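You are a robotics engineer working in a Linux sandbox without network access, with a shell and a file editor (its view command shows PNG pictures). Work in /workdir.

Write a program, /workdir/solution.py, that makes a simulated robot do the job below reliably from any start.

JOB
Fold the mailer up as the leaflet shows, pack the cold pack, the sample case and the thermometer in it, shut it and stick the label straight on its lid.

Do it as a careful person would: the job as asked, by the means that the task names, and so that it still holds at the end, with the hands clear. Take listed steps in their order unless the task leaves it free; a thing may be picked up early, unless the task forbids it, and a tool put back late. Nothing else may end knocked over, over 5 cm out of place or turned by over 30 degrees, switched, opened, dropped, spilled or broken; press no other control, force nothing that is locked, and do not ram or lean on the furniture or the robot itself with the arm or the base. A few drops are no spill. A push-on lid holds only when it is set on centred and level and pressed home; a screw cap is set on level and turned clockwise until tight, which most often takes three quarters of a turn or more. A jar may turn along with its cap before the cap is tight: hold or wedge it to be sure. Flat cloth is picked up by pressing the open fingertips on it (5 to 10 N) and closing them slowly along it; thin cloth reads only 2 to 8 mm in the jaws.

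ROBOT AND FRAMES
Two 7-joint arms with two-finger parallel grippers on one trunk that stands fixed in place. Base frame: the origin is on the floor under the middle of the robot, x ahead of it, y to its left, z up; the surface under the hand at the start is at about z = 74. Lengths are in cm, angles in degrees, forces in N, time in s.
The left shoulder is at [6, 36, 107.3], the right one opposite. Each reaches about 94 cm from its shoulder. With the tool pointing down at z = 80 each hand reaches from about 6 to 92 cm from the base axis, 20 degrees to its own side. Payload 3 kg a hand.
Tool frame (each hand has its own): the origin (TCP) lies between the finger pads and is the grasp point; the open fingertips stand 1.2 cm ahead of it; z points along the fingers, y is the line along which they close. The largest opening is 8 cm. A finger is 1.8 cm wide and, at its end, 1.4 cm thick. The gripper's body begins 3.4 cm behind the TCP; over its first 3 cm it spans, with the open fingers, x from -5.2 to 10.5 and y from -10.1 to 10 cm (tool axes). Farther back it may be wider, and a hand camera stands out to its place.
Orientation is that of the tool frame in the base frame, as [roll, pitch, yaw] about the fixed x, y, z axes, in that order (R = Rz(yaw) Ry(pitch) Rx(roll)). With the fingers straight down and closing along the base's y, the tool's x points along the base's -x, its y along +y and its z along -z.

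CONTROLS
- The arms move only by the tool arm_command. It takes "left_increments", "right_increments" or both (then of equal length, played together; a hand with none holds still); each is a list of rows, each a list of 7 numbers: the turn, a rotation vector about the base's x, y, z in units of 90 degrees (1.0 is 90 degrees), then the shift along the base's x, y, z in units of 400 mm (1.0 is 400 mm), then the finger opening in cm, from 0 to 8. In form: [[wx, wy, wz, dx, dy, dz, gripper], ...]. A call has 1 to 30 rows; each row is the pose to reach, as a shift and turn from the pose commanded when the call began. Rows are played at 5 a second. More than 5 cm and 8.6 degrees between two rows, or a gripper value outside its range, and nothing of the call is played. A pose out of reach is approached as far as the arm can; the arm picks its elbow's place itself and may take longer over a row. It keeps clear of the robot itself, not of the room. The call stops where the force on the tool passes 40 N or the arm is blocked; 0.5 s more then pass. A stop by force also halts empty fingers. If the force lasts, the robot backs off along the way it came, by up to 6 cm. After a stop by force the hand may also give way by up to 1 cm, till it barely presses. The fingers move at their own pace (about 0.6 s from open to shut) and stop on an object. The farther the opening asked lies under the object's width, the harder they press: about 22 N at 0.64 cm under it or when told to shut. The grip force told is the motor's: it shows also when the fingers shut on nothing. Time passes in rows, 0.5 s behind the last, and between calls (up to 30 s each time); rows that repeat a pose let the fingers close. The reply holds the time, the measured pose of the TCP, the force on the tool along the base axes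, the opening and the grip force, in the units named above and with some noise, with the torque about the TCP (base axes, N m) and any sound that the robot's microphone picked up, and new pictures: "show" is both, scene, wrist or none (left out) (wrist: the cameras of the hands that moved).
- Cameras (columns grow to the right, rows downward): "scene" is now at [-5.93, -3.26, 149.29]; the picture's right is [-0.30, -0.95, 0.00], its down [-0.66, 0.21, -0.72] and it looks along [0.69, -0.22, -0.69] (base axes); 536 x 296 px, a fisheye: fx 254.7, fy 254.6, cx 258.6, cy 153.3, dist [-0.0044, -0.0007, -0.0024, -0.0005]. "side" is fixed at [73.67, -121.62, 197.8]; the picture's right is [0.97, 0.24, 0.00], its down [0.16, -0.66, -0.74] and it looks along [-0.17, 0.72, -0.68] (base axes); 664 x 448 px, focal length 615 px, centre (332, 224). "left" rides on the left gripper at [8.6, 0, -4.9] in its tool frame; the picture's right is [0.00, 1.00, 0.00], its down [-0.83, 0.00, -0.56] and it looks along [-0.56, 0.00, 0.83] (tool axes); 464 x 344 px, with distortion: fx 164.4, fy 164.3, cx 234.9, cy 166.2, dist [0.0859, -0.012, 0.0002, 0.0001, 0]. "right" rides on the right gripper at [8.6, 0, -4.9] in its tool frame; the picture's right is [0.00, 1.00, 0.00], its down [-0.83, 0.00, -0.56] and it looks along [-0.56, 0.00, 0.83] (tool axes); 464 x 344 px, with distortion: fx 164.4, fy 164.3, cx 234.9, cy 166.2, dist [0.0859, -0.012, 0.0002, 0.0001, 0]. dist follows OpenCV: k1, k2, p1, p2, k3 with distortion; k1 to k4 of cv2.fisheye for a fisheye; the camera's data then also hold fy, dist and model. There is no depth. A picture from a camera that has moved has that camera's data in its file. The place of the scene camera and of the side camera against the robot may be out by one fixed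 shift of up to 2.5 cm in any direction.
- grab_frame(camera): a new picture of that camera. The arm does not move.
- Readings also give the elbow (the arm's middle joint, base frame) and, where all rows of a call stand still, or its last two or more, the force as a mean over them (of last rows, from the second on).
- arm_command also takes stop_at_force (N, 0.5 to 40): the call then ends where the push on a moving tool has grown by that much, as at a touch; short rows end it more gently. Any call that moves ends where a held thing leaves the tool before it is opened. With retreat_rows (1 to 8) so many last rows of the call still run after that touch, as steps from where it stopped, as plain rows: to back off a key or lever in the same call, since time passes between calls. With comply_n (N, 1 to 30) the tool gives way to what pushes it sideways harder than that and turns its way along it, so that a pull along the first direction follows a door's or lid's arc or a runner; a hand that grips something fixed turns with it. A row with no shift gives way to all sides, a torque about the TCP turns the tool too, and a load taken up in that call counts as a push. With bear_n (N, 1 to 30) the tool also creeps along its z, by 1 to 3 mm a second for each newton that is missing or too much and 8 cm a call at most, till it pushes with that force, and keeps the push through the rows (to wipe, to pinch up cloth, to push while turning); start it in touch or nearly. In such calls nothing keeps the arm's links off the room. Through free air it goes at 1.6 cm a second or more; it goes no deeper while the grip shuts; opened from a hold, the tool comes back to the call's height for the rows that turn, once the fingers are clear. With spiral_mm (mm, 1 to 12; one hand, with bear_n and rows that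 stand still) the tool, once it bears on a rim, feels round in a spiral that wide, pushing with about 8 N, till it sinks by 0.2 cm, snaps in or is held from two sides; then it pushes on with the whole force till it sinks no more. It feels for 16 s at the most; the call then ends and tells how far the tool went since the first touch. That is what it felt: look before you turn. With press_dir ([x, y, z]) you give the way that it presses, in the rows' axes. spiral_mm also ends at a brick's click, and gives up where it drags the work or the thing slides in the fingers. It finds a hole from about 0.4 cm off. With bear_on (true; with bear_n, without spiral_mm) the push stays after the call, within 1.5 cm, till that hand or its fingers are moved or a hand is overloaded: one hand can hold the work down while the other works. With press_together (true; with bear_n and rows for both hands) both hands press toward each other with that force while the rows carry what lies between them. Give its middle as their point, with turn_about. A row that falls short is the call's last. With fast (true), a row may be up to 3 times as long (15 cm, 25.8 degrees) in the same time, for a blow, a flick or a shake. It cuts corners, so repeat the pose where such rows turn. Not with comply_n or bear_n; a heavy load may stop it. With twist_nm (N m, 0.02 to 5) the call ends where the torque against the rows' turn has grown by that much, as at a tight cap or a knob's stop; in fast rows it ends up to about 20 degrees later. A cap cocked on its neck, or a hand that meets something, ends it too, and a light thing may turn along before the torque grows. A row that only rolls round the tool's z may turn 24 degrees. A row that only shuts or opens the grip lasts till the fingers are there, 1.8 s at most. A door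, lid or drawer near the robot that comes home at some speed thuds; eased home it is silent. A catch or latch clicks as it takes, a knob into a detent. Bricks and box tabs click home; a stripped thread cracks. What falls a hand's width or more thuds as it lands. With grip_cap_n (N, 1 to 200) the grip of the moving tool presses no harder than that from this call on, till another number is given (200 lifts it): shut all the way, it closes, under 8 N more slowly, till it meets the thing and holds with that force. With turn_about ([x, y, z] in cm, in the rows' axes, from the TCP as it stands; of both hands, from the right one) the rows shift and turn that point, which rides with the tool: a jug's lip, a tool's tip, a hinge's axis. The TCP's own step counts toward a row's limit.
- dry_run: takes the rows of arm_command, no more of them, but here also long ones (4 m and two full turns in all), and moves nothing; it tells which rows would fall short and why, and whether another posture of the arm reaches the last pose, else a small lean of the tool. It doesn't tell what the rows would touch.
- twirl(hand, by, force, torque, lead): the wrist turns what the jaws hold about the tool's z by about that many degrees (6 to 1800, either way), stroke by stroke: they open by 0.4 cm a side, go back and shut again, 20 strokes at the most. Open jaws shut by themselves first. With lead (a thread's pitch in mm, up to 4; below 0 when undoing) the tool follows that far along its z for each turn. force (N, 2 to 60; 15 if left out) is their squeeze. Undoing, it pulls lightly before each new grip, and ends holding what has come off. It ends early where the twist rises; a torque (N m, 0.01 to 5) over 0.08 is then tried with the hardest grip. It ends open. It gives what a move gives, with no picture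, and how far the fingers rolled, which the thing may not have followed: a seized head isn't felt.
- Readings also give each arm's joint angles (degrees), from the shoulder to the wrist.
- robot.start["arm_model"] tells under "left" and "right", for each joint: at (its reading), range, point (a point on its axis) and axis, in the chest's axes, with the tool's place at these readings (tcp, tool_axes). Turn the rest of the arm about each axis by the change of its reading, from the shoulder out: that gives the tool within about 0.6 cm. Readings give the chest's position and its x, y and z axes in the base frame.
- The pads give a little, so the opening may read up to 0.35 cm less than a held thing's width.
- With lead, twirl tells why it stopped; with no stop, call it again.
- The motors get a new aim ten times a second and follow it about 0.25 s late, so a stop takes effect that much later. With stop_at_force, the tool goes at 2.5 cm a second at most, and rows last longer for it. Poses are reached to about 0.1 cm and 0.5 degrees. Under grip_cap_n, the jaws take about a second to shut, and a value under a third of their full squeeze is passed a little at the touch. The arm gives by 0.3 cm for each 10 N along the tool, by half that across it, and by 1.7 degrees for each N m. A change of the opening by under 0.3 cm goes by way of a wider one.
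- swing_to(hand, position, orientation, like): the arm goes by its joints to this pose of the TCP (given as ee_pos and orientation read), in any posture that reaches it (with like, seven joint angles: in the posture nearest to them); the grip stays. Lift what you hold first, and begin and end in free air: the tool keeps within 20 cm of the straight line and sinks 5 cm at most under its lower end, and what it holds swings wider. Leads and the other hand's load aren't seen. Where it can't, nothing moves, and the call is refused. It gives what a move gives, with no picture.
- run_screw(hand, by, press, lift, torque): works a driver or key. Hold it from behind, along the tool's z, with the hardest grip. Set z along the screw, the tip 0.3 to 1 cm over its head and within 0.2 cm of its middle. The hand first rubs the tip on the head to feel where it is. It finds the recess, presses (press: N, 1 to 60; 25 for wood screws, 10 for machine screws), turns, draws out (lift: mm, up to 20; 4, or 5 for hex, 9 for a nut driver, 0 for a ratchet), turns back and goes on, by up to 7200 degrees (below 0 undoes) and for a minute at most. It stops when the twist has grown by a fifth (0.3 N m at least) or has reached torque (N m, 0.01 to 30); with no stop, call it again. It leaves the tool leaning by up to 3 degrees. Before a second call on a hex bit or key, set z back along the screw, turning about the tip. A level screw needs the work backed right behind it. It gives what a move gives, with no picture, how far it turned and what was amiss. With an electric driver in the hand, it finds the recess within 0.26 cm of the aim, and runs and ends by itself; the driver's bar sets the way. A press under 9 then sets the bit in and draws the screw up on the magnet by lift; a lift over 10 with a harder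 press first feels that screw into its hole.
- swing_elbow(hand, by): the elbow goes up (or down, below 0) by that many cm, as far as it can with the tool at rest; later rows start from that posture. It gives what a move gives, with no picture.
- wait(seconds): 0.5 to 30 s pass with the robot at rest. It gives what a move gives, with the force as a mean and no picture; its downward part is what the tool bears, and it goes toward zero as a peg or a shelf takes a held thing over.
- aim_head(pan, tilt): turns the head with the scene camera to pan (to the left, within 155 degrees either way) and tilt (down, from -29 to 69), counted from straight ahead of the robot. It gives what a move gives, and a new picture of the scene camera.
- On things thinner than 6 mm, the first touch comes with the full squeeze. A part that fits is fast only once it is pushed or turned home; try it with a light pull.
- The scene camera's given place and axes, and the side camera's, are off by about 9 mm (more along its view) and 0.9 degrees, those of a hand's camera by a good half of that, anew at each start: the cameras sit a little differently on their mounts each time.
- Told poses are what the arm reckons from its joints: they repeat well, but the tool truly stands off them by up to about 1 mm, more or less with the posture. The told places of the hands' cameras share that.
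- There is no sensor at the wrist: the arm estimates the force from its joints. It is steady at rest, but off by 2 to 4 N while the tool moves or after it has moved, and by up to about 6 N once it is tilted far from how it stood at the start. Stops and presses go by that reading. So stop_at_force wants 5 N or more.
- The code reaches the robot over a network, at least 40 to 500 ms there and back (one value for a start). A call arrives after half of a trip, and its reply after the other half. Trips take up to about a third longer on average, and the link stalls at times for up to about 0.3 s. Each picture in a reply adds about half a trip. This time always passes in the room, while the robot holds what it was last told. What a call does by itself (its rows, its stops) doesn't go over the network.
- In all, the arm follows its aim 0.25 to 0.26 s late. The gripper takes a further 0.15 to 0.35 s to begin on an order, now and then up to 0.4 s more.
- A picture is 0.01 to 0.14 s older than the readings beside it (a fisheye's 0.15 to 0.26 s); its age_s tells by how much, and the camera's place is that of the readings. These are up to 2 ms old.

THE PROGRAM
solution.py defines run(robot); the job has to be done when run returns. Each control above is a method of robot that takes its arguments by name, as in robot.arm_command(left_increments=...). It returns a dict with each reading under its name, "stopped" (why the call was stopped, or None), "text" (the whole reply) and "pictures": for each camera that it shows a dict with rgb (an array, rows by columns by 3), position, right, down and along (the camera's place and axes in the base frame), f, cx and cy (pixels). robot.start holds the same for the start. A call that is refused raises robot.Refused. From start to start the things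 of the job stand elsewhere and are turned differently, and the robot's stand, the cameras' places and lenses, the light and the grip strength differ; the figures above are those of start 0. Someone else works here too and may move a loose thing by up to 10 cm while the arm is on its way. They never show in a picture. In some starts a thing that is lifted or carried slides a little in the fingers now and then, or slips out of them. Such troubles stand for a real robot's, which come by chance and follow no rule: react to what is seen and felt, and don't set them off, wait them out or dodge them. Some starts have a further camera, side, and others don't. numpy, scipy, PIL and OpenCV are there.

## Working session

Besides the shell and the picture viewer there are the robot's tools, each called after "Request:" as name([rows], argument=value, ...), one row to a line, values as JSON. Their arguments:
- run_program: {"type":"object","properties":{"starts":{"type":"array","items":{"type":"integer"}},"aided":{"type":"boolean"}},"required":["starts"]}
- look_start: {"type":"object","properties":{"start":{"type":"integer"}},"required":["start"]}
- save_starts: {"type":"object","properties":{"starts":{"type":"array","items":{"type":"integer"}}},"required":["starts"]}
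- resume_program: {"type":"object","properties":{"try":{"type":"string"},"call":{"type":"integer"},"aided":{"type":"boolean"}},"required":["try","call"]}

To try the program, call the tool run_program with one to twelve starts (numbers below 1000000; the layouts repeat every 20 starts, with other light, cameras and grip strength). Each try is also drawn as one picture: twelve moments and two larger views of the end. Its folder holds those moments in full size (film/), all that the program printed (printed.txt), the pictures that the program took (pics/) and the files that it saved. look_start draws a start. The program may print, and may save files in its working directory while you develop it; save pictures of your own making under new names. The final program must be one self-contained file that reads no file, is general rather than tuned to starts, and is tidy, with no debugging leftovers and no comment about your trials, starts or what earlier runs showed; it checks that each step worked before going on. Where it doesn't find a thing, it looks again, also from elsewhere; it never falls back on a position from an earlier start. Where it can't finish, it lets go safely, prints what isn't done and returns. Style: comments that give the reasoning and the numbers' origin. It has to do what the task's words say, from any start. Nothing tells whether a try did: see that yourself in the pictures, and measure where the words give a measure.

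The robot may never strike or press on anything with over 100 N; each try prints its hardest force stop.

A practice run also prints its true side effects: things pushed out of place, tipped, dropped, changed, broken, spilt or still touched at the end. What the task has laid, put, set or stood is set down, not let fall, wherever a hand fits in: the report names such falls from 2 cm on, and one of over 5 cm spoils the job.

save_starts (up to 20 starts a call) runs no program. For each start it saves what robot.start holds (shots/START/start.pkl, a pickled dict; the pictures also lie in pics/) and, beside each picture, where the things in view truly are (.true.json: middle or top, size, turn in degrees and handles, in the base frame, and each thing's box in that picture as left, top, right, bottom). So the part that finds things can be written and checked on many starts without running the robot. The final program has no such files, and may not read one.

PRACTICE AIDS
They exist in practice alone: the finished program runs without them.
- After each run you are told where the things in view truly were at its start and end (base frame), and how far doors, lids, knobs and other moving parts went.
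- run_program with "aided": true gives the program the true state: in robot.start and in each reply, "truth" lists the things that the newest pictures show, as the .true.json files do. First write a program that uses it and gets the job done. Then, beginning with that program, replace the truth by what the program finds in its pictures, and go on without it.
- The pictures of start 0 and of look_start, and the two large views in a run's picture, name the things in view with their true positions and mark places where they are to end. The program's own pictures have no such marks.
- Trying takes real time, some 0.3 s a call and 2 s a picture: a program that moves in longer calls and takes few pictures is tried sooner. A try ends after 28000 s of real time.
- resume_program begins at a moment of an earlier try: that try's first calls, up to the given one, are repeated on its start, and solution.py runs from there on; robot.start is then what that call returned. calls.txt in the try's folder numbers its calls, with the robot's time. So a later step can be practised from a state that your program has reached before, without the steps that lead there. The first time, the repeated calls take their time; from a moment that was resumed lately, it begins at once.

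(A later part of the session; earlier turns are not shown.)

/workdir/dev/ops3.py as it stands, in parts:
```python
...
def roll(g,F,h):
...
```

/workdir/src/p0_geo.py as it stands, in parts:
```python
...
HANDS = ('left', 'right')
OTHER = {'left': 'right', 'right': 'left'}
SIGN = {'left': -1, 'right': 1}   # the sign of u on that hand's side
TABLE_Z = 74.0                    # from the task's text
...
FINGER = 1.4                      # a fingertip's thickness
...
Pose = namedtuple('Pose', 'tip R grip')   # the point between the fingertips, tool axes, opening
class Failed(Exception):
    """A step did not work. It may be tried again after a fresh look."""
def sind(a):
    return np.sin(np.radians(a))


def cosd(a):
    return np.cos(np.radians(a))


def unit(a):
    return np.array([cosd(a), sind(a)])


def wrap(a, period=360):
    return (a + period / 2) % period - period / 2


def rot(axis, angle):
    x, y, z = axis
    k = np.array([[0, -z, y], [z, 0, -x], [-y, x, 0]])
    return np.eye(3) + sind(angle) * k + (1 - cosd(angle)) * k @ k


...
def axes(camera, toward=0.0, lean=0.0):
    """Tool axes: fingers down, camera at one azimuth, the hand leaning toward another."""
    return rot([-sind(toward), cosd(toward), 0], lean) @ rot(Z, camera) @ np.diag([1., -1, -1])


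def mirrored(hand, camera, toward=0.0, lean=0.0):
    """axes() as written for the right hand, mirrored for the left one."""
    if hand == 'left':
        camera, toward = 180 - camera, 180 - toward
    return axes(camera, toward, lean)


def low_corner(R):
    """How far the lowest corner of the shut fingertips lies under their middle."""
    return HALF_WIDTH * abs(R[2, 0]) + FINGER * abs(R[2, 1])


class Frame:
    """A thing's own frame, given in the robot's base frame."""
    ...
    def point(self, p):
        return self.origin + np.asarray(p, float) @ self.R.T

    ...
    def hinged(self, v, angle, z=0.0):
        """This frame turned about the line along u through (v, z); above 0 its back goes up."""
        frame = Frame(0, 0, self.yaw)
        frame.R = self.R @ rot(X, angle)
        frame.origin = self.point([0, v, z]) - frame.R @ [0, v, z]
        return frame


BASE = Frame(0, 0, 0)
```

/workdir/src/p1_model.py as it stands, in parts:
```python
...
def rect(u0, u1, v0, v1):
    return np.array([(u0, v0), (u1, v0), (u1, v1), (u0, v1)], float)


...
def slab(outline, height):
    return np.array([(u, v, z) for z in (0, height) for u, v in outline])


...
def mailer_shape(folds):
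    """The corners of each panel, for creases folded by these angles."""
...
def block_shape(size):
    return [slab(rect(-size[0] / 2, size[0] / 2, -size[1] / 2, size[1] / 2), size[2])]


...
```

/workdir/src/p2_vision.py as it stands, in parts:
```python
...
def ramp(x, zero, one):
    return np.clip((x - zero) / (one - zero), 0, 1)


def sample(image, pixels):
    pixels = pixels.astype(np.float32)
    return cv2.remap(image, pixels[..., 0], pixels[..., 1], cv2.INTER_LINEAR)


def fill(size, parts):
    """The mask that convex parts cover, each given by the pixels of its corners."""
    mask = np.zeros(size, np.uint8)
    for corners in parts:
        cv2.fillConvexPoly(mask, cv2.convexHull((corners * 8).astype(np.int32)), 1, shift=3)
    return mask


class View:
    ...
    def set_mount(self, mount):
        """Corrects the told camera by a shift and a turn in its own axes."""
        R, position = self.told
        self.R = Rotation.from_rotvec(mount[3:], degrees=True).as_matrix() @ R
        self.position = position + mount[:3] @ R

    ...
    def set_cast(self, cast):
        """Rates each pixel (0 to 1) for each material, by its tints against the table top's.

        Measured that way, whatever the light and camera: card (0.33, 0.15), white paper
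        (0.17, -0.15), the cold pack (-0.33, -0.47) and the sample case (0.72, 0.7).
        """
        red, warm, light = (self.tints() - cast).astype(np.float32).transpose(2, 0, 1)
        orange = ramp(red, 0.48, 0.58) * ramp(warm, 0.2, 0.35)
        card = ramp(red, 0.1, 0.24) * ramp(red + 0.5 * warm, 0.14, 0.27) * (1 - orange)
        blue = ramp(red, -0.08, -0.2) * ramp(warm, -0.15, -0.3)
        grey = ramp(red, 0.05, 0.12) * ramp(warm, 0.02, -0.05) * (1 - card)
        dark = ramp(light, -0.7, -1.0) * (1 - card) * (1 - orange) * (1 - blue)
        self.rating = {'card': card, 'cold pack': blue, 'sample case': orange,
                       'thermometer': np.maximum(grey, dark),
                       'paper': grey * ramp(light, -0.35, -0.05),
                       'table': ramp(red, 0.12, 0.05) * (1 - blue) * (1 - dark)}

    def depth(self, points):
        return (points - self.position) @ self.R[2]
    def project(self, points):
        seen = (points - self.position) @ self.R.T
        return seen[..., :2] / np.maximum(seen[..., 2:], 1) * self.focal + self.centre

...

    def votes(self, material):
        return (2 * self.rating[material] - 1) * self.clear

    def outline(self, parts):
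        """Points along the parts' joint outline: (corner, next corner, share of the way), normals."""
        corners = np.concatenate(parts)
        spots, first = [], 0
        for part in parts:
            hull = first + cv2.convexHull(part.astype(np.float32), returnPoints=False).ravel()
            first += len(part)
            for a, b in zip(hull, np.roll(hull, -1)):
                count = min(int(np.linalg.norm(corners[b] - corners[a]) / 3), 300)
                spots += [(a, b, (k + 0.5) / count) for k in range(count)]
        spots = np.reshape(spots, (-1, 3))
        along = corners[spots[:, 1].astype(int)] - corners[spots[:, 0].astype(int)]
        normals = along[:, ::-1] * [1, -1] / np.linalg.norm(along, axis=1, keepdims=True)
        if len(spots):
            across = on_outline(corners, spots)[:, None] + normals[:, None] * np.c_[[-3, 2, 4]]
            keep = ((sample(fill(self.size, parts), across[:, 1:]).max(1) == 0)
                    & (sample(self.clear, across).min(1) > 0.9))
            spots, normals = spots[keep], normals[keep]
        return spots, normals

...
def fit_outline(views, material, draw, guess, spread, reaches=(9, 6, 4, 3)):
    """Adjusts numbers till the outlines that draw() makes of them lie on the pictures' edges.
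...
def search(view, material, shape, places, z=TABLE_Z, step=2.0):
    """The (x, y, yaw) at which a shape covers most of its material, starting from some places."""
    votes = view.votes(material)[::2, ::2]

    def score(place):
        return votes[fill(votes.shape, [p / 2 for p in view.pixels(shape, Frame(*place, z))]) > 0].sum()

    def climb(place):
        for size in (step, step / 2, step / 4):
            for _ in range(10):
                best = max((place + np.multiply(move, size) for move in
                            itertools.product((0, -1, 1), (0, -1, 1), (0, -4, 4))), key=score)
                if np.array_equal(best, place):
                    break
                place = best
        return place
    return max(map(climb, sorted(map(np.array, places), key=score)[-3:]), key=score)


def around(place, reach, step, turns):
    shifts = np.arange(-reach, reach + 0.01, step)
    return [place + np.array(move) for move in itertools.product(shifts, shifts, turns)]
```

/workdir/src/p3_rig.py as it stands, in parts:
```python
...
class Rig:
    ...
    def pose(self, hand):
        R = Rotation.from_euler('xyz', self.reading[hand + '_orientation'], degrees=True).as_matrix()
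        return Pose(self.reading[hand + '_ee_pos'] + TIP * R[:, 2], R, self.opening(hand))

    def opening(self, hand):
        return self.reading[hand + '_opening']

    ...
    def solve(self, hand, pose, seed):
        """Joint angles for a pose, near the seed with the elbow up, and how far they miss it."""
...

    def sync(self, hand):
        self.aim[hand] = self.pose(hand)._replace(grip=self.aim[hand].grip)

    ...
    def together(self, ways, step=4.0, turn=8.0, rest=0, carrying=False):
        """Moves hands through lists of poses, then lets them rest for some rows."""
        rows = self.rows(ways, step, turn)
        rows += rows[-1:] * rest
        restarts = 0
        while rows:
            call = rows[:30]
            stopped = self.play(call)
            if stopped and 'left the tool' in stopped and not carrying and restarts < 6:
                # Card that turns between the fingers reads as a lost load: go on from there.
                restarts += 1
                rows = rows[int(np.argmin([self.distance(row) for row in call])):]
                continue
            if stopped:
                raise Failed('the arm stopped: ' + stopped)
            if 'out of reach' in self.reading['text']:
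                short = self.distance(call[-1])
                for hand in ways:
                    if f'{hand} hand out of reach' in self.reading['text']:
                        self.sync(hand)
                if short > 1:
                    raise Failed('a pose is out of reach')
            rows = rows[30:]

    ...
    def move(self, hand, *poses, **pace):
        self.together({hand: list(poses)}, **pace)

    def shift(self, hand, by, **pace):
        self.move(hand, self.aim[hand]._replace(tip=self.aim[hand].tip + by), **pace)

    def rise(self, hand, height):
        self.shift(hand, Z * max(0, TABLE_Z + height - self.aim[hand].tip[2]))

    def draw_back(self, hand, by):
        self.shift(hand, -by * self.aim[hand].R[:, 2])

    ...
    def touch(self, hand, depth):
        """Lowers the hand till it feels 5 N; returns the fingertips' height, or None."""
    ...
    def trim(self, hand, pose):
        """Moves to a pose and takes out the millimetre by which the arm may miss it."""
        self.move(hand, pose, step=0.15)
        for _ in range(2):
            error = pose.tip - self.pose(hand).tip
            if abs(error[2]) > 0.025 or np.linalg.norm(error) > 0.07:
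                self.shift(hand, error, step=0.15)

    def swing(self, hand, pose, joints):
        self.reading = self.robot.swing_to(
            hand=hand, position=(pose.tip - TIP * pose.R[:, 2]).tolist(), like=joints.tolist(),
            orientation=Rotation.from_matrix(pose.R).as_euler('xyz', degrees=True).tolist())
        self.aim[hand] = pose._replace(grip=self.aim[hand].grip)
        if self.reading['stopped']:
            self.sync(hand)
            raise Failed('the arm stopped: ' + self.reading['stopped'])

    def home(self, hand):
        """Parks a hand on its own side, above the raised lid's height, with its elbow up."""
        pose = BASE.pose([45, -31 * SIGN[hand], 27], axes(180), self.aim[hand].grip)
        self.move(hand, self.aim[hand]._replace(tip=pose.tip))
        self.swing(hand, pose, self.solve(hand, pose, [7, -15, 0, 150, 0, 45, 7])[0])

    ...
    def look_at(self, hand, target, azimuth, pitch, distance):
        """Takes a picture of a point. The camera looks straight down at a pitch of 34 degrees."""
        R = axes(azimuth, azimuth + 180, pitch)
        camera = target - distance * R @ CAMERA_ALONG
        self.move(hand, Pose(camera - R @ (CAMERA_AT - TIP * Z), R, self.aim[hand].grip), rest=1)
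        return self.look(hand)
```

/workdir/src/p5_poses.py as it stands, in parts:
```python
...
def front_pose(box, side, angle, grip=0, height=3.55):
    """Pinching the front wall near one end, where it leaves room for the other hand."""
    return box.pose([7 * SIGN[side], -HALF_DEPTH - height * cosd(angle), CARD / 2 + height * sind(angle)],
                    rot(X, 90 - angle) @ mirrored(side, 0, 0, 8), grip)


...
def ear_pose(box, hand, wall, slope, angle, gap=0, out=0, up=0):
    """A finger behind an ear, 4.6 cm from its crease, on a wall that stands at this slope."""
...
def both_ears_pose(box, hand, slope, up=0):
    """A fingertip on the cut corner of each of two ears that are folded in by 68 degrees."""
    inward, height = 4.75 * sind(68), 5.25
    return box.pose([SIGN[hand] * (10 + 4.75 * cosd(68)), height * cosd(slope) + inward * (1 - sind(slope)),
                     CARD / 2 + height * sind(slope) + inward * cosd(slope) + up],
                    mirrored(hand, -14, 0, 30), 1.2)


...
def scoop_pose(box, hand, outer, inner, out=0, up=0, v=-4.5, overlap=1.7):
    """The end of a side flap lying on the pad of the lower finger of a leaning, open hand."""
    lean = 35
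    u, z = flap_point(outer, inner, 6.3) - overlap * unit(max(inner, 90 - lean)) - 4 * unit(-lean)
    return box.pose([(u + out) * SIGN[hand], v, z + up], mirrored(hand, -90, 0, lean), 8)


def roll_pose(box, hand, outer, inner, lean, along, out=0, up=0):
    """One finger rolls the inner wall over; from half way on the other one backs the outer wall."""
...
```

```bash
cd /workdir/src; python - <<'E'
import re
s=open('p2_vision.py').read()
old=s[s.index('    def votes(self, material):'):s.index('    def outline(self, parts):')]
s=s.replace(old,'''    def cover(self, material, shape, frame):
        """How many more of the pixels that a shape would cover show the material than do not."""
        votes = self.votes[material]
        return votes[fill(votes.shape, [p / 2 for p in self.pixels(shape, frame)]) > 0].sum()

''')
s=s.replace('''(1 - blue) * (1 - dark)}
''','''(1 - blue) * (1 - dark)}
        self.votes = {name: ((2 * rating - 1) * self.clear)[::2, ::2] for name, rating in self.rating.items()}
''')
s=s.replace("""'paper': grey * ramp(light, -0.35, -0.05),
""","""'paper': grey * ramp(light, -0.35, -0.05), 'feeder': ramp(light, -0.3, -0.6),
""")
old=s[s.index('    votes = view.votes(material)[::2'):s.index('    def climb')]
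s=s.replace(old,'''    def score(place):
        return view.cover(material, shape, Frame(*place, z))

''')
open('p2_vision.py','w').write(s)
s=open('p3_rig.py').read()
s=s.replace('''    def sync(self, hand):''','''    def posture(self, hand, pose):
        """The easiest joint angles for a pose, and their strain: over 100 is hardly reachable."""
        low, high = np.transpose(self.model[hand]['range'])
        found = []
        for wrist in (-160, -45, 70):
            joints, miss = self.solve(hand, pose, [20, 10, 0, 115, 0, 55, wrist])
            cramp = np.maximum(0, 20 - np.minimum(joints - low, high - joints)).sum()
            found.append((joints, 200 * miss + 3 * cramp + abs(joints[2]) + 0.1 * abs(joints[4])))
        return min(found, key=lambda option: option[1])

    def sync(self, hand):''')
s=s.replace('''        restarts = 0
        while rows:''','''        aims, restarts = dict(self.aim), 0
        while rows:''')
s=s.replace('''                # Card that turns between the fingers reads as a lost load: go on from there.
                restarts += 1
                rows = rows[int(np.argmin([self.distance(row) for row in call])):]
''','''                # Card that turns between the fingers reads as a lost load: go on from there,
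                # and give the other hand back the push that the stop took from it.
                restarts += 1
                rows = [{**aims, **row} for row in rows[np.argmin([self.distance(row) for row in call]):]]
''')
s=s.replace('''    def swing(self, hand, pose, joints):
        self.reading''','''    def press(self, hand, pose, force):
        """Sets the fingers down on card that lies about 0.4 cm under a pose, and pushes on it."""
        self.move(hand, pose._replace(tip=pose.tip + 6 * Z), pose)
        if self.touch(hand, 1.5) is None:
            raise Failed('the fingers met nothing')
        self.shift(hand, -0.035 * force * Z, step=0.15)   # the arm gives 0.3 cm for 10 N, the card some

    def swing(self, hand, pose):
        """Goes through free air by the joints, which also puts the elbow back up."""
        joints = self.posture(hand, pose)[0]
        self.reading''')
s=s.replace("self.swing(hand, pose, self.solve(hand, pose, [7, -15, 0, 150, 0, 45, 7])[0])","self.swing(hand, pose)")
open('p3_rig.py','w').write(s)
E
cat > p4_scene.py <<'E'


# ------------------------------------------------------------------------------- what is where

GRID = np.stack(np.meshgrid(np.arange(10., 95), np.arange(-60., 65), TABLE_Z, indexing='ij'), -1)[:, :, 0]
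GRID_X, GRID_Y = GRID[..., 0], GRID[..., 1]
WORK_PLACE = np.array([48, -3, -90])   # both arms reach the mailer well here, with its front to them

# What the card and the hands sweep in each step (mailer's frame), from their sizes and poses.
FLAPS = [rect(-23.5, 23.5, -6.4, 6.4), rect(-16, 16, -9, 17)]
FLAT = [rect(-23.5, 23.5, -6.4, 6.4), rect(-16, 16, -12.7, 23), rect(-9, 9, 23, 31)]
ROOM = {'front wall': [rect(-4, 4, -20.5, 0)],
        'back wall': FLAT + [rect(-23.5, 23.5, 0, 14)],
        'left flap': FLAPS + [rect(-43, 0, -8, 4)],
        'right ears': FLAPS + [rect(0, 29, -17, 0), rect(0, 32, 0, 20)],
        'left roll': FLAPS + [rect(-42, 27, -6, 6)],
        'right flap': [rect(0, 30, -13, 17), rect(0, 36, -9, 5)],
        'box': [rect(-47, 14, -8, 17)]}


def from_above(views, material, height=0):
    """A material's mean rating at each centimetre of a level plane."""
    total, count = 0, 0.1
    for view in views:
        pixels = view.project(GRID + height * Z)
        total = total + sample(view.rating[material] * view.clear, pixels)
        count = count + sample(view.clear, pixels)
    return total / count


def peak(image, width):
    """Where a grid's mean over a square of this width is largest, and that mean."""
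    mean = cv2.blur(image.astype(np.float32), (width, width))
    return GRID.reshape(-1, 3)[mean.argmax()] * [1, 1, 0], mean.max()


def distance_to(points, frame, rects):
    """How far each point lies outside some rectangles, seen from above; below 0 inside one."""
    local, rects = frame.local(points)[..., None, :2], np.array(rects)
    outside = np.maximum(rects[:, 0] - local, local - rects[:, 2])
    return (np.linalg.norm(np.maximum(outside, 0), axis=-1) + np.minimum(outside.max(-1), 0)).min(-1)


def footprint(name):
    return [block_shape(ITEMS[name])[0][:4, :2]]


def apart(a, b, period=360):
    """How much two frames differ; 5 degrees count as 1 cm."""
    return np.linalg.norm(a.origin - b.origin) + abs(wrap(a.yaw - b.yaw, period)) / 5


def fit_block(view, material, size, frame, reach):
    """The frame of a block that lies within reach of where it is expected, and how well it fits."""
    shape, z = block_shape(size), frame.origin[2]
    place = search(view, material, shape, around(frame.place(), reach, 2, range(-90, 90, 30)), z, 1)
    place, share = fit_outline([view], material, lambda place: [view.pixels(shape, Frame(*place, z))],
                               place, np.array([1, 1, 10]), (5, 4, 3))
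    return Frame(*place, z), share


class Scene:
    """What the pictures have shown of the table and the things on it."""

    def __init__(self, rig):
        self.rig = rig
        self.edge = self.leaflet = None   # x of the table's front edge and of the leaflet's foot
        self.wall = None                  # y of the room's wall at the table's left end
        self.box = self.label = None
        self.folds = {name: 0.0 for name in PANELS if name != 'floor'}
        self.items = {}                   # those that still lie on the table

    def calibrate(self, hand):
        """Finds the flat blank, and from four sights of it how the camera sits on its mount."""
        rig, s, blank = self.rig, SIGN[hand], mailer_shape({})
        overview = rig.look_at(hand, BASE.point([48, -10 * s, 0]), 180, 30, 48)
        tints = sample(overview.tints(), overview.project(GRID))[(abs(GRID_X - 52) < 13) & (abs(GRID_Y) < 40)]
        green = (abs(tints[:, 0] + 0.085) < 0.165) & (tints[:, 1] > -0.1)
        if not green.any():
            raise Failed('the table top is not in sight')
        rig.cast[hand] = np.median(tints[green], 0)
        overview.set_cast(rig.cast[hand])
        place = search(overview, 'card', blank, around([45, 0, 0], 15, 5, range(0, 360, 20)))
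        views = [overview] + [rig.look_at(hand, Frame(*place).point(6 * Y), 180 + s * turn, pitch, 35)
                              for turn, pitch in ((-40, 10), (90, 15), (160, 5))]
        rig.home(hand)

        def draw(values):
            for view in views:
                view.set_mount(values[3:])
            return [view.pixels(blank, Frame(*values[:3])) for view in views]
        spread = np.array([3, 3, 5, 0.5, 0.5, 0.5, 0.6, 0.6, 0.6])   # the mount's is in the task's text
        values, share = fit_outline(views, 'card', draw, np.r_[place, np.zeros(6)], spread, (12, 9, 6, 4, 3))
        if share < 0.8:
            raise Failed('the flat mailer is not clearly in sight')
        self.box, rig.mount[hand] = Frame(*values[:3]), values[3:]
        return views

    def survey(self):
        for hand in HANDS:
            self.rig.home(hand)
        views = self.calibrate('right') + self.calibrate('left')
        views.append(self.rig.look_at('left', BASE.point([46, 30, 0]), 180, 30, 42))
        top = (from_above(views, 'table') > 0.5).astype(np.uint8)
        top = cv2.morphologyEx(top, cv2.MORPH_OPEN, np.ones((5, 5))) > 0
        self.edge = np.quantile(np.where(top, GRID_X, 99).min(0)[top.any(0)], 0.3) - 0.5
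        self.wall = np.median(np.where(top, GRID_Y, -99).max(1)[top.any(1)]) + 0.5
        paper = (from_above(views, 'paper') > 0.4) & (GRID_X > self.edge + 40) & (abs(GRID_Y) < 13)
        self.leaflet = np.quantile(np.where(paper, GRID_X, 99).min(0), 0.3) - 0.5
        for name in ITEMS:
            self.find_item(name, views)
        self.find_label(views)
        for hand in HANDS:
            self.rig.home(hand)

    def find_item(self, name, views=()):
        """Searches the table for an item, in given pictures and then in new ones from other places."""
        free = ((GRID_X > self.edge + 1) & (GRID_X < self.leaflet - 1) & (GRID_Y < self.wall - 1)
                & (GRID_Y > self.box.origin[1]))
        for other, frame in self.items.items():
            if other != name:
                free &= distance_to(GRID, frame, footprint(other)) > 1
        for spot in [None] * bool(views) + [(46, 30), (38, 36), (60, 28), (46, 12)]:
            if spot:
                views = [self.rig.look_at('left', BASE.point([*spot, 0]), 180, 30, 38)]
            place, rating = peak(from_above(views, name, ITEMS[name][2]) * free, 3)
            frame, share = fit_block(views[-1], name, ITEMS[name], Frame(*place), 2)
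            if rating > 0.5 and share > 0.5:
                self.items[name] = frame
                return
        raise Failed(f'the {name} is not in sight')

    def see_item(self, name, view):
        frame, share = fit_block(view, name, ITEMS[name], self.items[name], 2)
        if share > 0.5:
            self.items[name] = frame
        else:
            self.find_item(name)

    def find_label(self, views):
        """The label is the white patch over the dark feeder; its free end points away from that."""
        feeder = from_above(views, 'feeder') * (GRID_X > self.edge + 2) * (abs(GRID_Y + 32) < 20)
        place, _ = peak(feeder, 11)
        near = np.hypot(GRID_X - place[0], GRID_Y - place[1]) < 13
        place, _ = peak(from_above(views, 'paper', LABEL_Z - TABLE_Z) * near, 7)
        self.label = Frame(*place, LABEL_Z)
        view = self.see_label()
        turned = Frame(*self.label.place() + [0, 0, 180], LABEL_Z)
        self.label = max(self.label, turned, key=lambda frame: view.cover('feeder', [slab(FEEDER, 0)], frame))

    def see_label(self):
        for azimuth, pitch, distance in ((180, 30, 24), (225, 15, 28), (150, 10, 32)):
            view = self.rig.look_at('right', self.label.origin, azimuth, pitch, distance)
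            frame, share = fit_block(view, 'paper', LABEL, self.label, 4)
            if share > 0.7:
                self.label = frame
                return view
        raise Failed('the label is not in sight on its feeder')

    def fit_box(self, view, place, unsure):
        """Fits the mailer's place and all its folds; the unsure ones may be far off."""
        folds = dict(self.folds)
        for name in unsure:
            folds[name] += max(range(-120, 41, 10), key=lambda by: view.cover(
                'card', mailer_shape({**folds, name: folds[name] + by}), Frame(*place)) - 0.3 * abs(by)
                if folds[name] + by > -10 else -np.inf)

        def draw(values):
            return [view.pixels(mailer_shape(dict(zip(folds, values[3:]))), Frame(*values[:3]))]
        spread = np.array([1, 1, 3] + [10 if name in unsure else 3 for name in folds])
        return fit_outline([view], 'card', draw, [*place, *folds.values()], spread)

    def see_box(self, view, *unsure):
        values, share = self.fit_box(view, self.box.place(), unsure)
        if share < 0.85:   # someone may have moved it
            place = search(view, 'card', mailer_shape(self.folds), around(self.box.place(), 10, 5, (-25, 0, 25)))
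            values, share = max((values, share), self.fit_box(view, place, unsure), key=lambda fit: fit[1])
        if share > 0.6:
            self.box, self.folds = Frame(*values[:3]), dict(zip(self.folds, values[3:]))
        return share > 0.6

    def crowding(self, place, rects):
        """By how much the rectangles would come nearer than 1.5 cm to what stands on the table."""
        frame = Frame(*place)
        corners = frame.point(slab(np.concatenate(rects), 0))
        rim = np.concatenate([np.linspace(a, b, 5) for a, b in zip(FEEDER, np.roll(FEEDER, 1, 0))])
        gaps = [distance_to(self.label.point(slab(rim, 0)), frame, rects).min(),
                self.leaflet - corners[:, 0].max(), self.wall - corners[:, 1].max(),
                frame.point(3 * Y)[0] - self.edge - 10]   # its weight stays well on the table
        return np.maximum(0, 1.5 - np.array(gaps)).sum()

    def roomy(self, place, rects, reach):
        return min(around(place, reach, 1, [0]),
                   key=lambda near: 20 * self.crowding(near, rects) + np.linalg.norm((near - place) * [2, 1, 0]))

    def way(self, start, step):
        """Places that lead the mailer to one with room for a step; none if it has room already."""
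        start = WORK_PLACE + [*(start - WORK_PLACE)[:2], wrap(start[2] - WORK_PLACE[2])]
        goal = self.roomy(WORK_PLACE, ROOM[step], 22)
        if self.crowding(start, ROOM[step]) < 0.5 and np.all(abs(start - goal) < [4, 5, 5]):
            return []
        places = [start]
        for left in range(int(np.max(abs(goal - start) / [3, 3, 8])) + 1, 1, -1):
            places.append(self.roomy(places[-1] + (goal - places[-1]) / left,
                                     FLAT if step == 'back wall' else FLAPS, 6 * (step != 'box')))
        return places[1:] + [goal]
E
cat > p6_fold.py <<'E'


# ------------------------------------------------------------------------------------- folding
# Measured on the card: a crease bent to some angle springs back to 0.58 * (angle - 14), so each
# panel is bent well past where it has to stay. The mailer weighs 2 N and a crease takes about
# 5 N, so one hand always holds the mailer while the other one folds.

class Folder(Scene):
    """Turns the flat blank into an open box."""

    def __init__(self, rig):
        super().__init__(rig)
        self.holder = None   # the hand that pinches the mailer

    def watch(self, hand, *unsure):
        """Looks at the mailer from above that hand's side; if that is no good, from elsewhere."""
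        s, held = SIGN[hand], self.box
        for azimuth, pitch, distance in ((115, -15, 30), (100, -5, 38), (140, -5, 38)):
            view = self.rig.look_at(hand, self.box.point([0, 2, 4]) - 3 * s * Y, -s * azimuth, pitch, distance)
            if self.see_box(view, *unsure):
                break
        else:
            raise Failed('the mailer is not clearly in sight')
        if self.holder:   # a pinch places it more exactly than a picture does
            if apart(held, self.box) > 1.2:
                raise Failed('the mailer has slipped in the fingers')
            self.box = held

    def check(self, hand, **least):
        """Makes sure that creases have kept at least these angles."""
        least = {name.replace('_', ' '): angle for name, angle in least.items()}
        self.watch(hand, *least)
        for name, angle in least.items():
            if self.folds[name] < angle:
                raise Failed(f'the {name} panel stands at {self.folds[name]:.0f} degrees only')

    def approach(self, hand, hover):
        """Brings a hand to hover(box); the other camera checks that the mailer is still there."""
        self.watch(OTHER[hand])
        for _ in range(3):
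            box = self.box
            self.rig.move(hand, hover(box))
            self.watch(OTHER[hand])
            if apart(box, self.box) < 1.5:
                return self.box
        raise Failed('the mailer does not lie still')

    def pinch(self, hand, pose, thickness):
        self.rig.move(hand, pose, rest=4)
        if abs(self.rig.opening(hand) - thickness) > 0.2:
            raise Failed(f'the fingers hold {self.rig.opening(hand)} cm, not the wall')
        self.let_go()
        self.holder = hand

    def take_front(self, hand, side=None):
        """Pinches the front wall, taking over from the other hand if that one holds it."""
        if self.holder == hand:
            return
        rig, side = self.rig, side or hand
        rig.swing(hand, front_pose(self.box, side, 80, 0, 17))
        if self.holder:
            angle = rest = self.folds['front']
        else:
            self.approach(hand, lambda box: front_pose(box, side, 75, 8, 10))
            angle = 75 if self.folds['front'] < 78 else 90
            rest = min(self.folds['front'] + 12, angle)
        astride = front_pose(self.box, side, angle, 4 if rest == angle else 8)._replace(
            tip=front_pose(self.box, side, rest, 0, 4.3).tip)
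        rig.move(hand, astride._replace(tip=astride.tip - 5 * astride.R[:, 2]), astride)
        self.pinch(hand, front_pose(self.box, side, angle, 0, 3.6), CARD)
        self.folds['front'] = angle

    def let_go(self):
        if self.holder:
            hand, self.holder = self.holder, None
            self.rig.grip(hand, 4)
            self.rig.draw_back(hand, 6)
            self.rig.rise(hand, 16)

    def tilt_front(self, angle):
        self.rig.move(self.holder, front_pose(self.box, self.holder, angle, 0, 3.5), turn=4)
        self.folds['front'] = angle

    def carry(self, places):
        """Slides the pinched mailer along some places, with the pinched end just off the table."""
        if not places:
            return
        grasp = self.rig.aim[self.holder]
        tip, R = self.box.local(grasp.tip), self.box.R.T @ grasp.R
        frames = [self.box] + [Frame(*place) for place in places]
        self.rig.home(OTHER[self.holder])
        self.box = frames[-1]
        self.rig.move(self.holder, *[frame.pose(tip + 0.45 * Z, R) for frame in frames],
                      self.box.pose(tip, R), step=0.8, turn=2.5)

    def hold_for(self, hand, step):
        """Has a hand hold the mailer by its front wall where there is room for a step."""
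        self.take_front(hand)
        self.carry(self.way(self.box.place(), step))
        self.watch(OTHER[hand])

    def drag_blank(self):
        """Draws the flat blank along under a fingertip till there is room before its front wall."""
        for _ in range(6):
            if self.crowding(self.box.place(), ROOM['front wall']) < 1:
                return
            R = axes(180, -90, 15)
            box = self.approach('right', lambda box: Pose(box.point([0, 5, 5]), R, 0))
            stroke = 2 * (self.roomy(box.place(), ROOM['front wall'], 12) - box.place())   # half is slip
            stroke *= min(1, 8 / (np.linalg.norm(stroke) + 0.01))
            self.rig.press('right', Pose(box.point([0, 5, 1.1]) - stroke / 4, R, 0), 3)
            self.rig.shift('right', stroke, step=0.3)
            self.rig.rise('right', 12)
            self.box = Frame(*box.place() + stroke / 2)
            self.watch('left')
        raise Failed('there is no room before the front wall')

    def lift_front_wall(self):
        """The back of a finger, just clear of the table, pushes on the wall's edge and rubs it up."""
        rig = self.rig
        self.drag_blank()
        lifter = 'left' if self.box.R[1, 1] < -0.7 else 'right'
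        side = 'right' if self.box.R[1, 0] * SIGN[lifter] < 0 else 'left'   # its camera points outward
        s, R = SIGN[side], mirrored(side, 0)
        rig.swing(lifter, self.box.pose([8 * s, -13, 16], R))
        box = self.approach(lifter, lambda box: box.pose([2.4 * s, -13, 3], R))

        def finger(v, z):
            return box.pose([2.4 * s, v - FINGER, z], R)
        # The edge is 3 mm high, so the table's height is felt: beside the wall, or else on it.
        on_table = finger(-13, 0).tip[0] > self.edge + 1
        rig.move(lifter, finger(-13, 0.6) if on_table else finger(-9, 0.9))
        felt = rig.touch(lifter, 1.2)
        if felt is None:
            raise Failed('the fingers did not meet the table')
        low = felt + 0.04 - CARD * (not on_table)
        rig.move(lifter, rig.aim[lifter]._replace(tip=rig.aim[lifter].tip + 0.3 * Z), finger(-13, felt + 0.3))
        leaning = rot(X, -14) @ mirrored(side, 180, 180, 28)
        rig.swing(OTHER[lifter], box.pose([-12 * s, 3, 16], leaning))
        rig.press(OTHER[lifter], box.pose([-2.8 * s, 1.5, low_corner(leaning) + 0.7], leaning), 20)
        for _ in range(2):   # where the first stroke slips off, it leaves a gap for the second
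            rig.trim(lifter, finger(-13, low))
            arc = [finger(-6 - 6.15 * cosd(a) + 0.006 * a, low + 6.1 * sind(a)) for a in range(0, 41, 5)]
            rig.move(lifter, arc[0], step=0.1)
            rig.move(lifter, *arc[1:], step=0.3)
            rig.move(lifter, *arc[:1:-2], finger(-13.2, 1), finger(-13, low + 0.3))

        def under(angle):   # now the edge rides on the finger, 1.1 cm above its tip
            v, z = [-HALF_DEPTH, CARD / 2] + 6.15 * unit(180 - angle) + CARD / 2 * unit(270 - angle)
            return finger(v, max(z - 1.1, low + 0.08))
        rig.move(lifter, finger(-13, low + 0.1), *map(under, range(10, 81, 5)), step=0.6)
        rig.move(lifter, *map(under, (70, 55, 40, 25)), finger(-12.6, 4), finger(-12.6, 10))
        rig.rise(OTHER[lifter], 14)
        rig.home(OTHER[lifter])
        self.folds['front'] = 40
        self.check(OTHER[lifter], front=28)
        if lifter == 'left':
            rig.home(lifter)

    def fold_back_wall(self):
        """With the lid held down, the floor is swung up and over by its front wall, and back."""
        rig = self.rig
        if abs(wrap(self.box.yaw - WORK_PLACE[2])) > 140:   # too far round for one turn of the wrist
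            self.take_front('right', 'left')
            self.carry([place for place in self.way(self.box.place(), 'back wall') if place[2] < -170])
            self.let_go()
            self.folds['front'] = 40
        self.hold_for('right', 'back wall')
        box, leaning = self.box, rot(X, -10) @ axes(180, 180, 25)
        rig.press('left', box.pose([-4, 17, low_corner(leaning) + 0.7], leaning), 16)

        def stand(*angles):
            rig.move('right', *[front_pose(box.hinged(HALF_DEPTH, -a, CARD / 2), 'right',
                                           np.interp(a, [0, 30, 80, 137], [75, 60, 10, -22]))
                                for a in np.linspace(*angles)])
        stand(0, 80, 17)
        rig.rise('left', 5)
        rig.move('left', box.pose([-28, 19, 15], leaning))
        stand(80, 138, 12)
        stand(138, 0, 26)
        for angle in (110, 80):   # the front wall was bent back on the way: crease it again
            self.tilt_front(angle)
        rig.move('left', box.pose([-28, 0, 20], leaning))
        self.folds['back'] = 60
        self.check('left', back=48)

    def fold_ears(self, hand, peak_angle, upright=False):
        """Bends both ears of one side in; 130 degrees leave them at 68, and 170 at 88."""
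        self.tilt_front(90 if upright else 70)
        for wall in ('front', 'back'):
            name, slope = f'{hand} {wall} ear', 88 if upright else min(self.folds[wall], 75)

            def at(*args):
                return ear_pose(self.box, hand, wall, slope, *args)
            if upright:
                way_in = [at(55, 0.5, 6, 9), at(55, 0.5, 4, 4), at(55, 0.5)]
            elif wall == 'back':   # from the side, under the leaning lid
                way_in = [at(0, 1, 7, 11), at(0, 1.3, 5, 5), at(0, 1.3, 2.5, 0.6), at(0, 1.3, 0, 0.4)]
            else:
                way_in = [at(0, 1, 0, 11), at(0, 1)]
            self.rig.move(hand, *way_in)
            self.rig.move(hand, *map(at, np.linspace(55 * upright, peak_angle, 18)), step=1)
            end = 75 if upright else 60
            self.rig.move(hand, *map(at, np.linspace(peak_angle - 10, end, 7)), at(end, 0, 3, 2), at(end, 0, 7, 8))
            self.folds[name] = 0.58 * (peak_angle - 14)
        self.rig.move(hand, self.box.pose([24 * SIGN[hand], -5, 18], mirrored(hand, -40)))
        self.check(hand, **{f'{hand}_{wall}_ear': 50 for wall in ('front', 'back')})

    def scoop_flap(self, hand, front):
        """The holder tips the mailer back, a finger gets under the side flap and creases it up."""
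        rig, box, holder = self.rig, self.box, self.holder

        def tipped(*angles):
            return [front_pose(box.hinged(HALF_DEPTH, -a), holder, front, 0, 3.6 if a else 3.5) for a in angles]

        def at(*args, **kwargs):
            return scoop_pose(box, hand, *args, **kwargs)
        self.tilt_front(front)
        rig.move(hand, at(0, 0, 2.6, 14))
        rig.move(holder, *tipped(7, 14, 21))
        rig.move(hand, at(0, 0, 2.6, 6, -3.8), at(0, 0, 1, 3.3, -3.8), at(0, 0, -0.1, 3.3, -3.8), step=1.5)
        rig.together({holder: tipped(14, 7, 0), hand: [at(13, 17, v=-4.2), at(13, 20), at(13, 24)]}, step=0.7)
        rig.move(hand, *[at(*slopes, overlap=2.2) for slopes in
                         ((25, 45), (40, 65), (55, 85), (72, 108), (86, 125))], step=1)
        rig.move(hand, at(60, 90), at(45, 60), at(35, 40), at(35, 40, 3), at(35, 40, 3, 7))
        self.folds.update({f'{hand} outer': 35, f'{hand} top': 5})
        self.check(hand, **{f'{hand}_outer': 24})

    def roll_flap(self, hand):
        """Rolls the inner wall over the ears and pinches both walls till its tabs click home."""
        rig, box, s = self.rig, self.box, SIGN[hand]
        rig.move(hand, roll_pose(box, hand, 40, 45, 25, 4.8, 3, 7), roll_pose(box, hand, 40, 45, 25, 4.8, 2))
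        rig.move(hand, *[roll_pose(box, hand, *stage) for stage in ROLL], step=0.6, turn=3)
        z = box.local(rig.pose(hand).tip)[2]
        for u, grip in ((9.3, 2.3), (9.5, 0)):
            rig.move(hand, box.pose([u * s, 0, z], axes(-90), grip), rest=3)
        for lean in (4, 8, 4, 0, 12, 6, 0):   # rocking the wall outward lifts the tabs into their slots
            rig.move(hand, box.pose([(10.45 - rig.opening(hand) / 2) * s, 0, z + 0.1],
                                    mirrored(hand, -90, 0, lean)), turn=1, rest=1)
            if lean == 0 and rig.opening(hand) < 1.1:
                break
        thickness = rig.opening(hand)
        rig.grip(hand, 2.5)
        rig.rise(hand, 12)
        self.folds.update({f'{hand} outer': 90, f'{hand} top': 83, f'{hand} inner': 97, 'back': 88,
                           f'{hand} front ear': 90, f'{hand} back ear': 90})
        if not 0.7 < thickness < 1.1:   # two walls and an ear
            raise Failed(f'the {hand} wall is {thickness} cm thick and so not locked')

    def fold_left_ears(self):
        self.hold_for('right', 'left flap')
        self.fold_ears('left', 170)

    def raise_left_flap(self):
        self.hold_for('right', 'left flap')
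        self.scoop_flap('left', 80)

    def bend_right_ears(self):
        """Only part of the way in, where a push on their corners stands both walls up."""
        self.hold_for('left', 'right ears')
        self.fold_ears('right', 130)

    def lock_left_side(self):
        """The flap only goes over the ears with both walls upright: the right hand keeps them so."""
        self.hold_for('left', 'left roll')
        self.tilt_front(90)
        rig, box, slope = self.rig, self.box, self.folds['back']
        rig.move('right', *[both_ears_pose(box, 'right', slope, up) for up in (9, 0.8)], rest=2)
        rig.move('right', *[both_ears_pose(box, 'right', a, -0.1) for a in (slope, 70, 78, 84, 89)], step=0.25)
        rig.move('right', both_ears_pose(box, 'right', 90, -0.5), step=0.1)
        self.let_go()
        self.folds['back'] = 90
        self.check('left', back=82, front=78)
        self.roll_flap('left')
        rig.draw_back('right', 12)
        self.check('left', left_outer=80, back=78)

    def fold_right_ears(self):
        self.hold_for('left', 'right flap')
        self.fold_ears('right', 171, upright=True)

    def raise_right_flap(self):
        self.hold_for('left', 'right flap')
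        self.scoop_flap('right', 90)

    def lock_right_side(self):
        self.hold_for('left', 'right flap')
        self.roll_flap('right')
        self.check('right', right_outer=80)
        self.carry(self.way(self.box.place(), 'box'))
        self.let_go()
E
python - <<'E'
s=open('/workdir/src/p4_scene.py').read()
s=s.replace("""        start = WORK_PLACE + [*(start - WORK_PLACE)[:2], wrap(start[2] - WORK_PLACE[2])]
""","""        start = np.r_[start[:2], wrap(start[2] + 130) - 130]   # the way round that the wrist allows
""")
open('/workdir/src/p4_scene.py','w').write(s)
E
```

```text
(no output)
```

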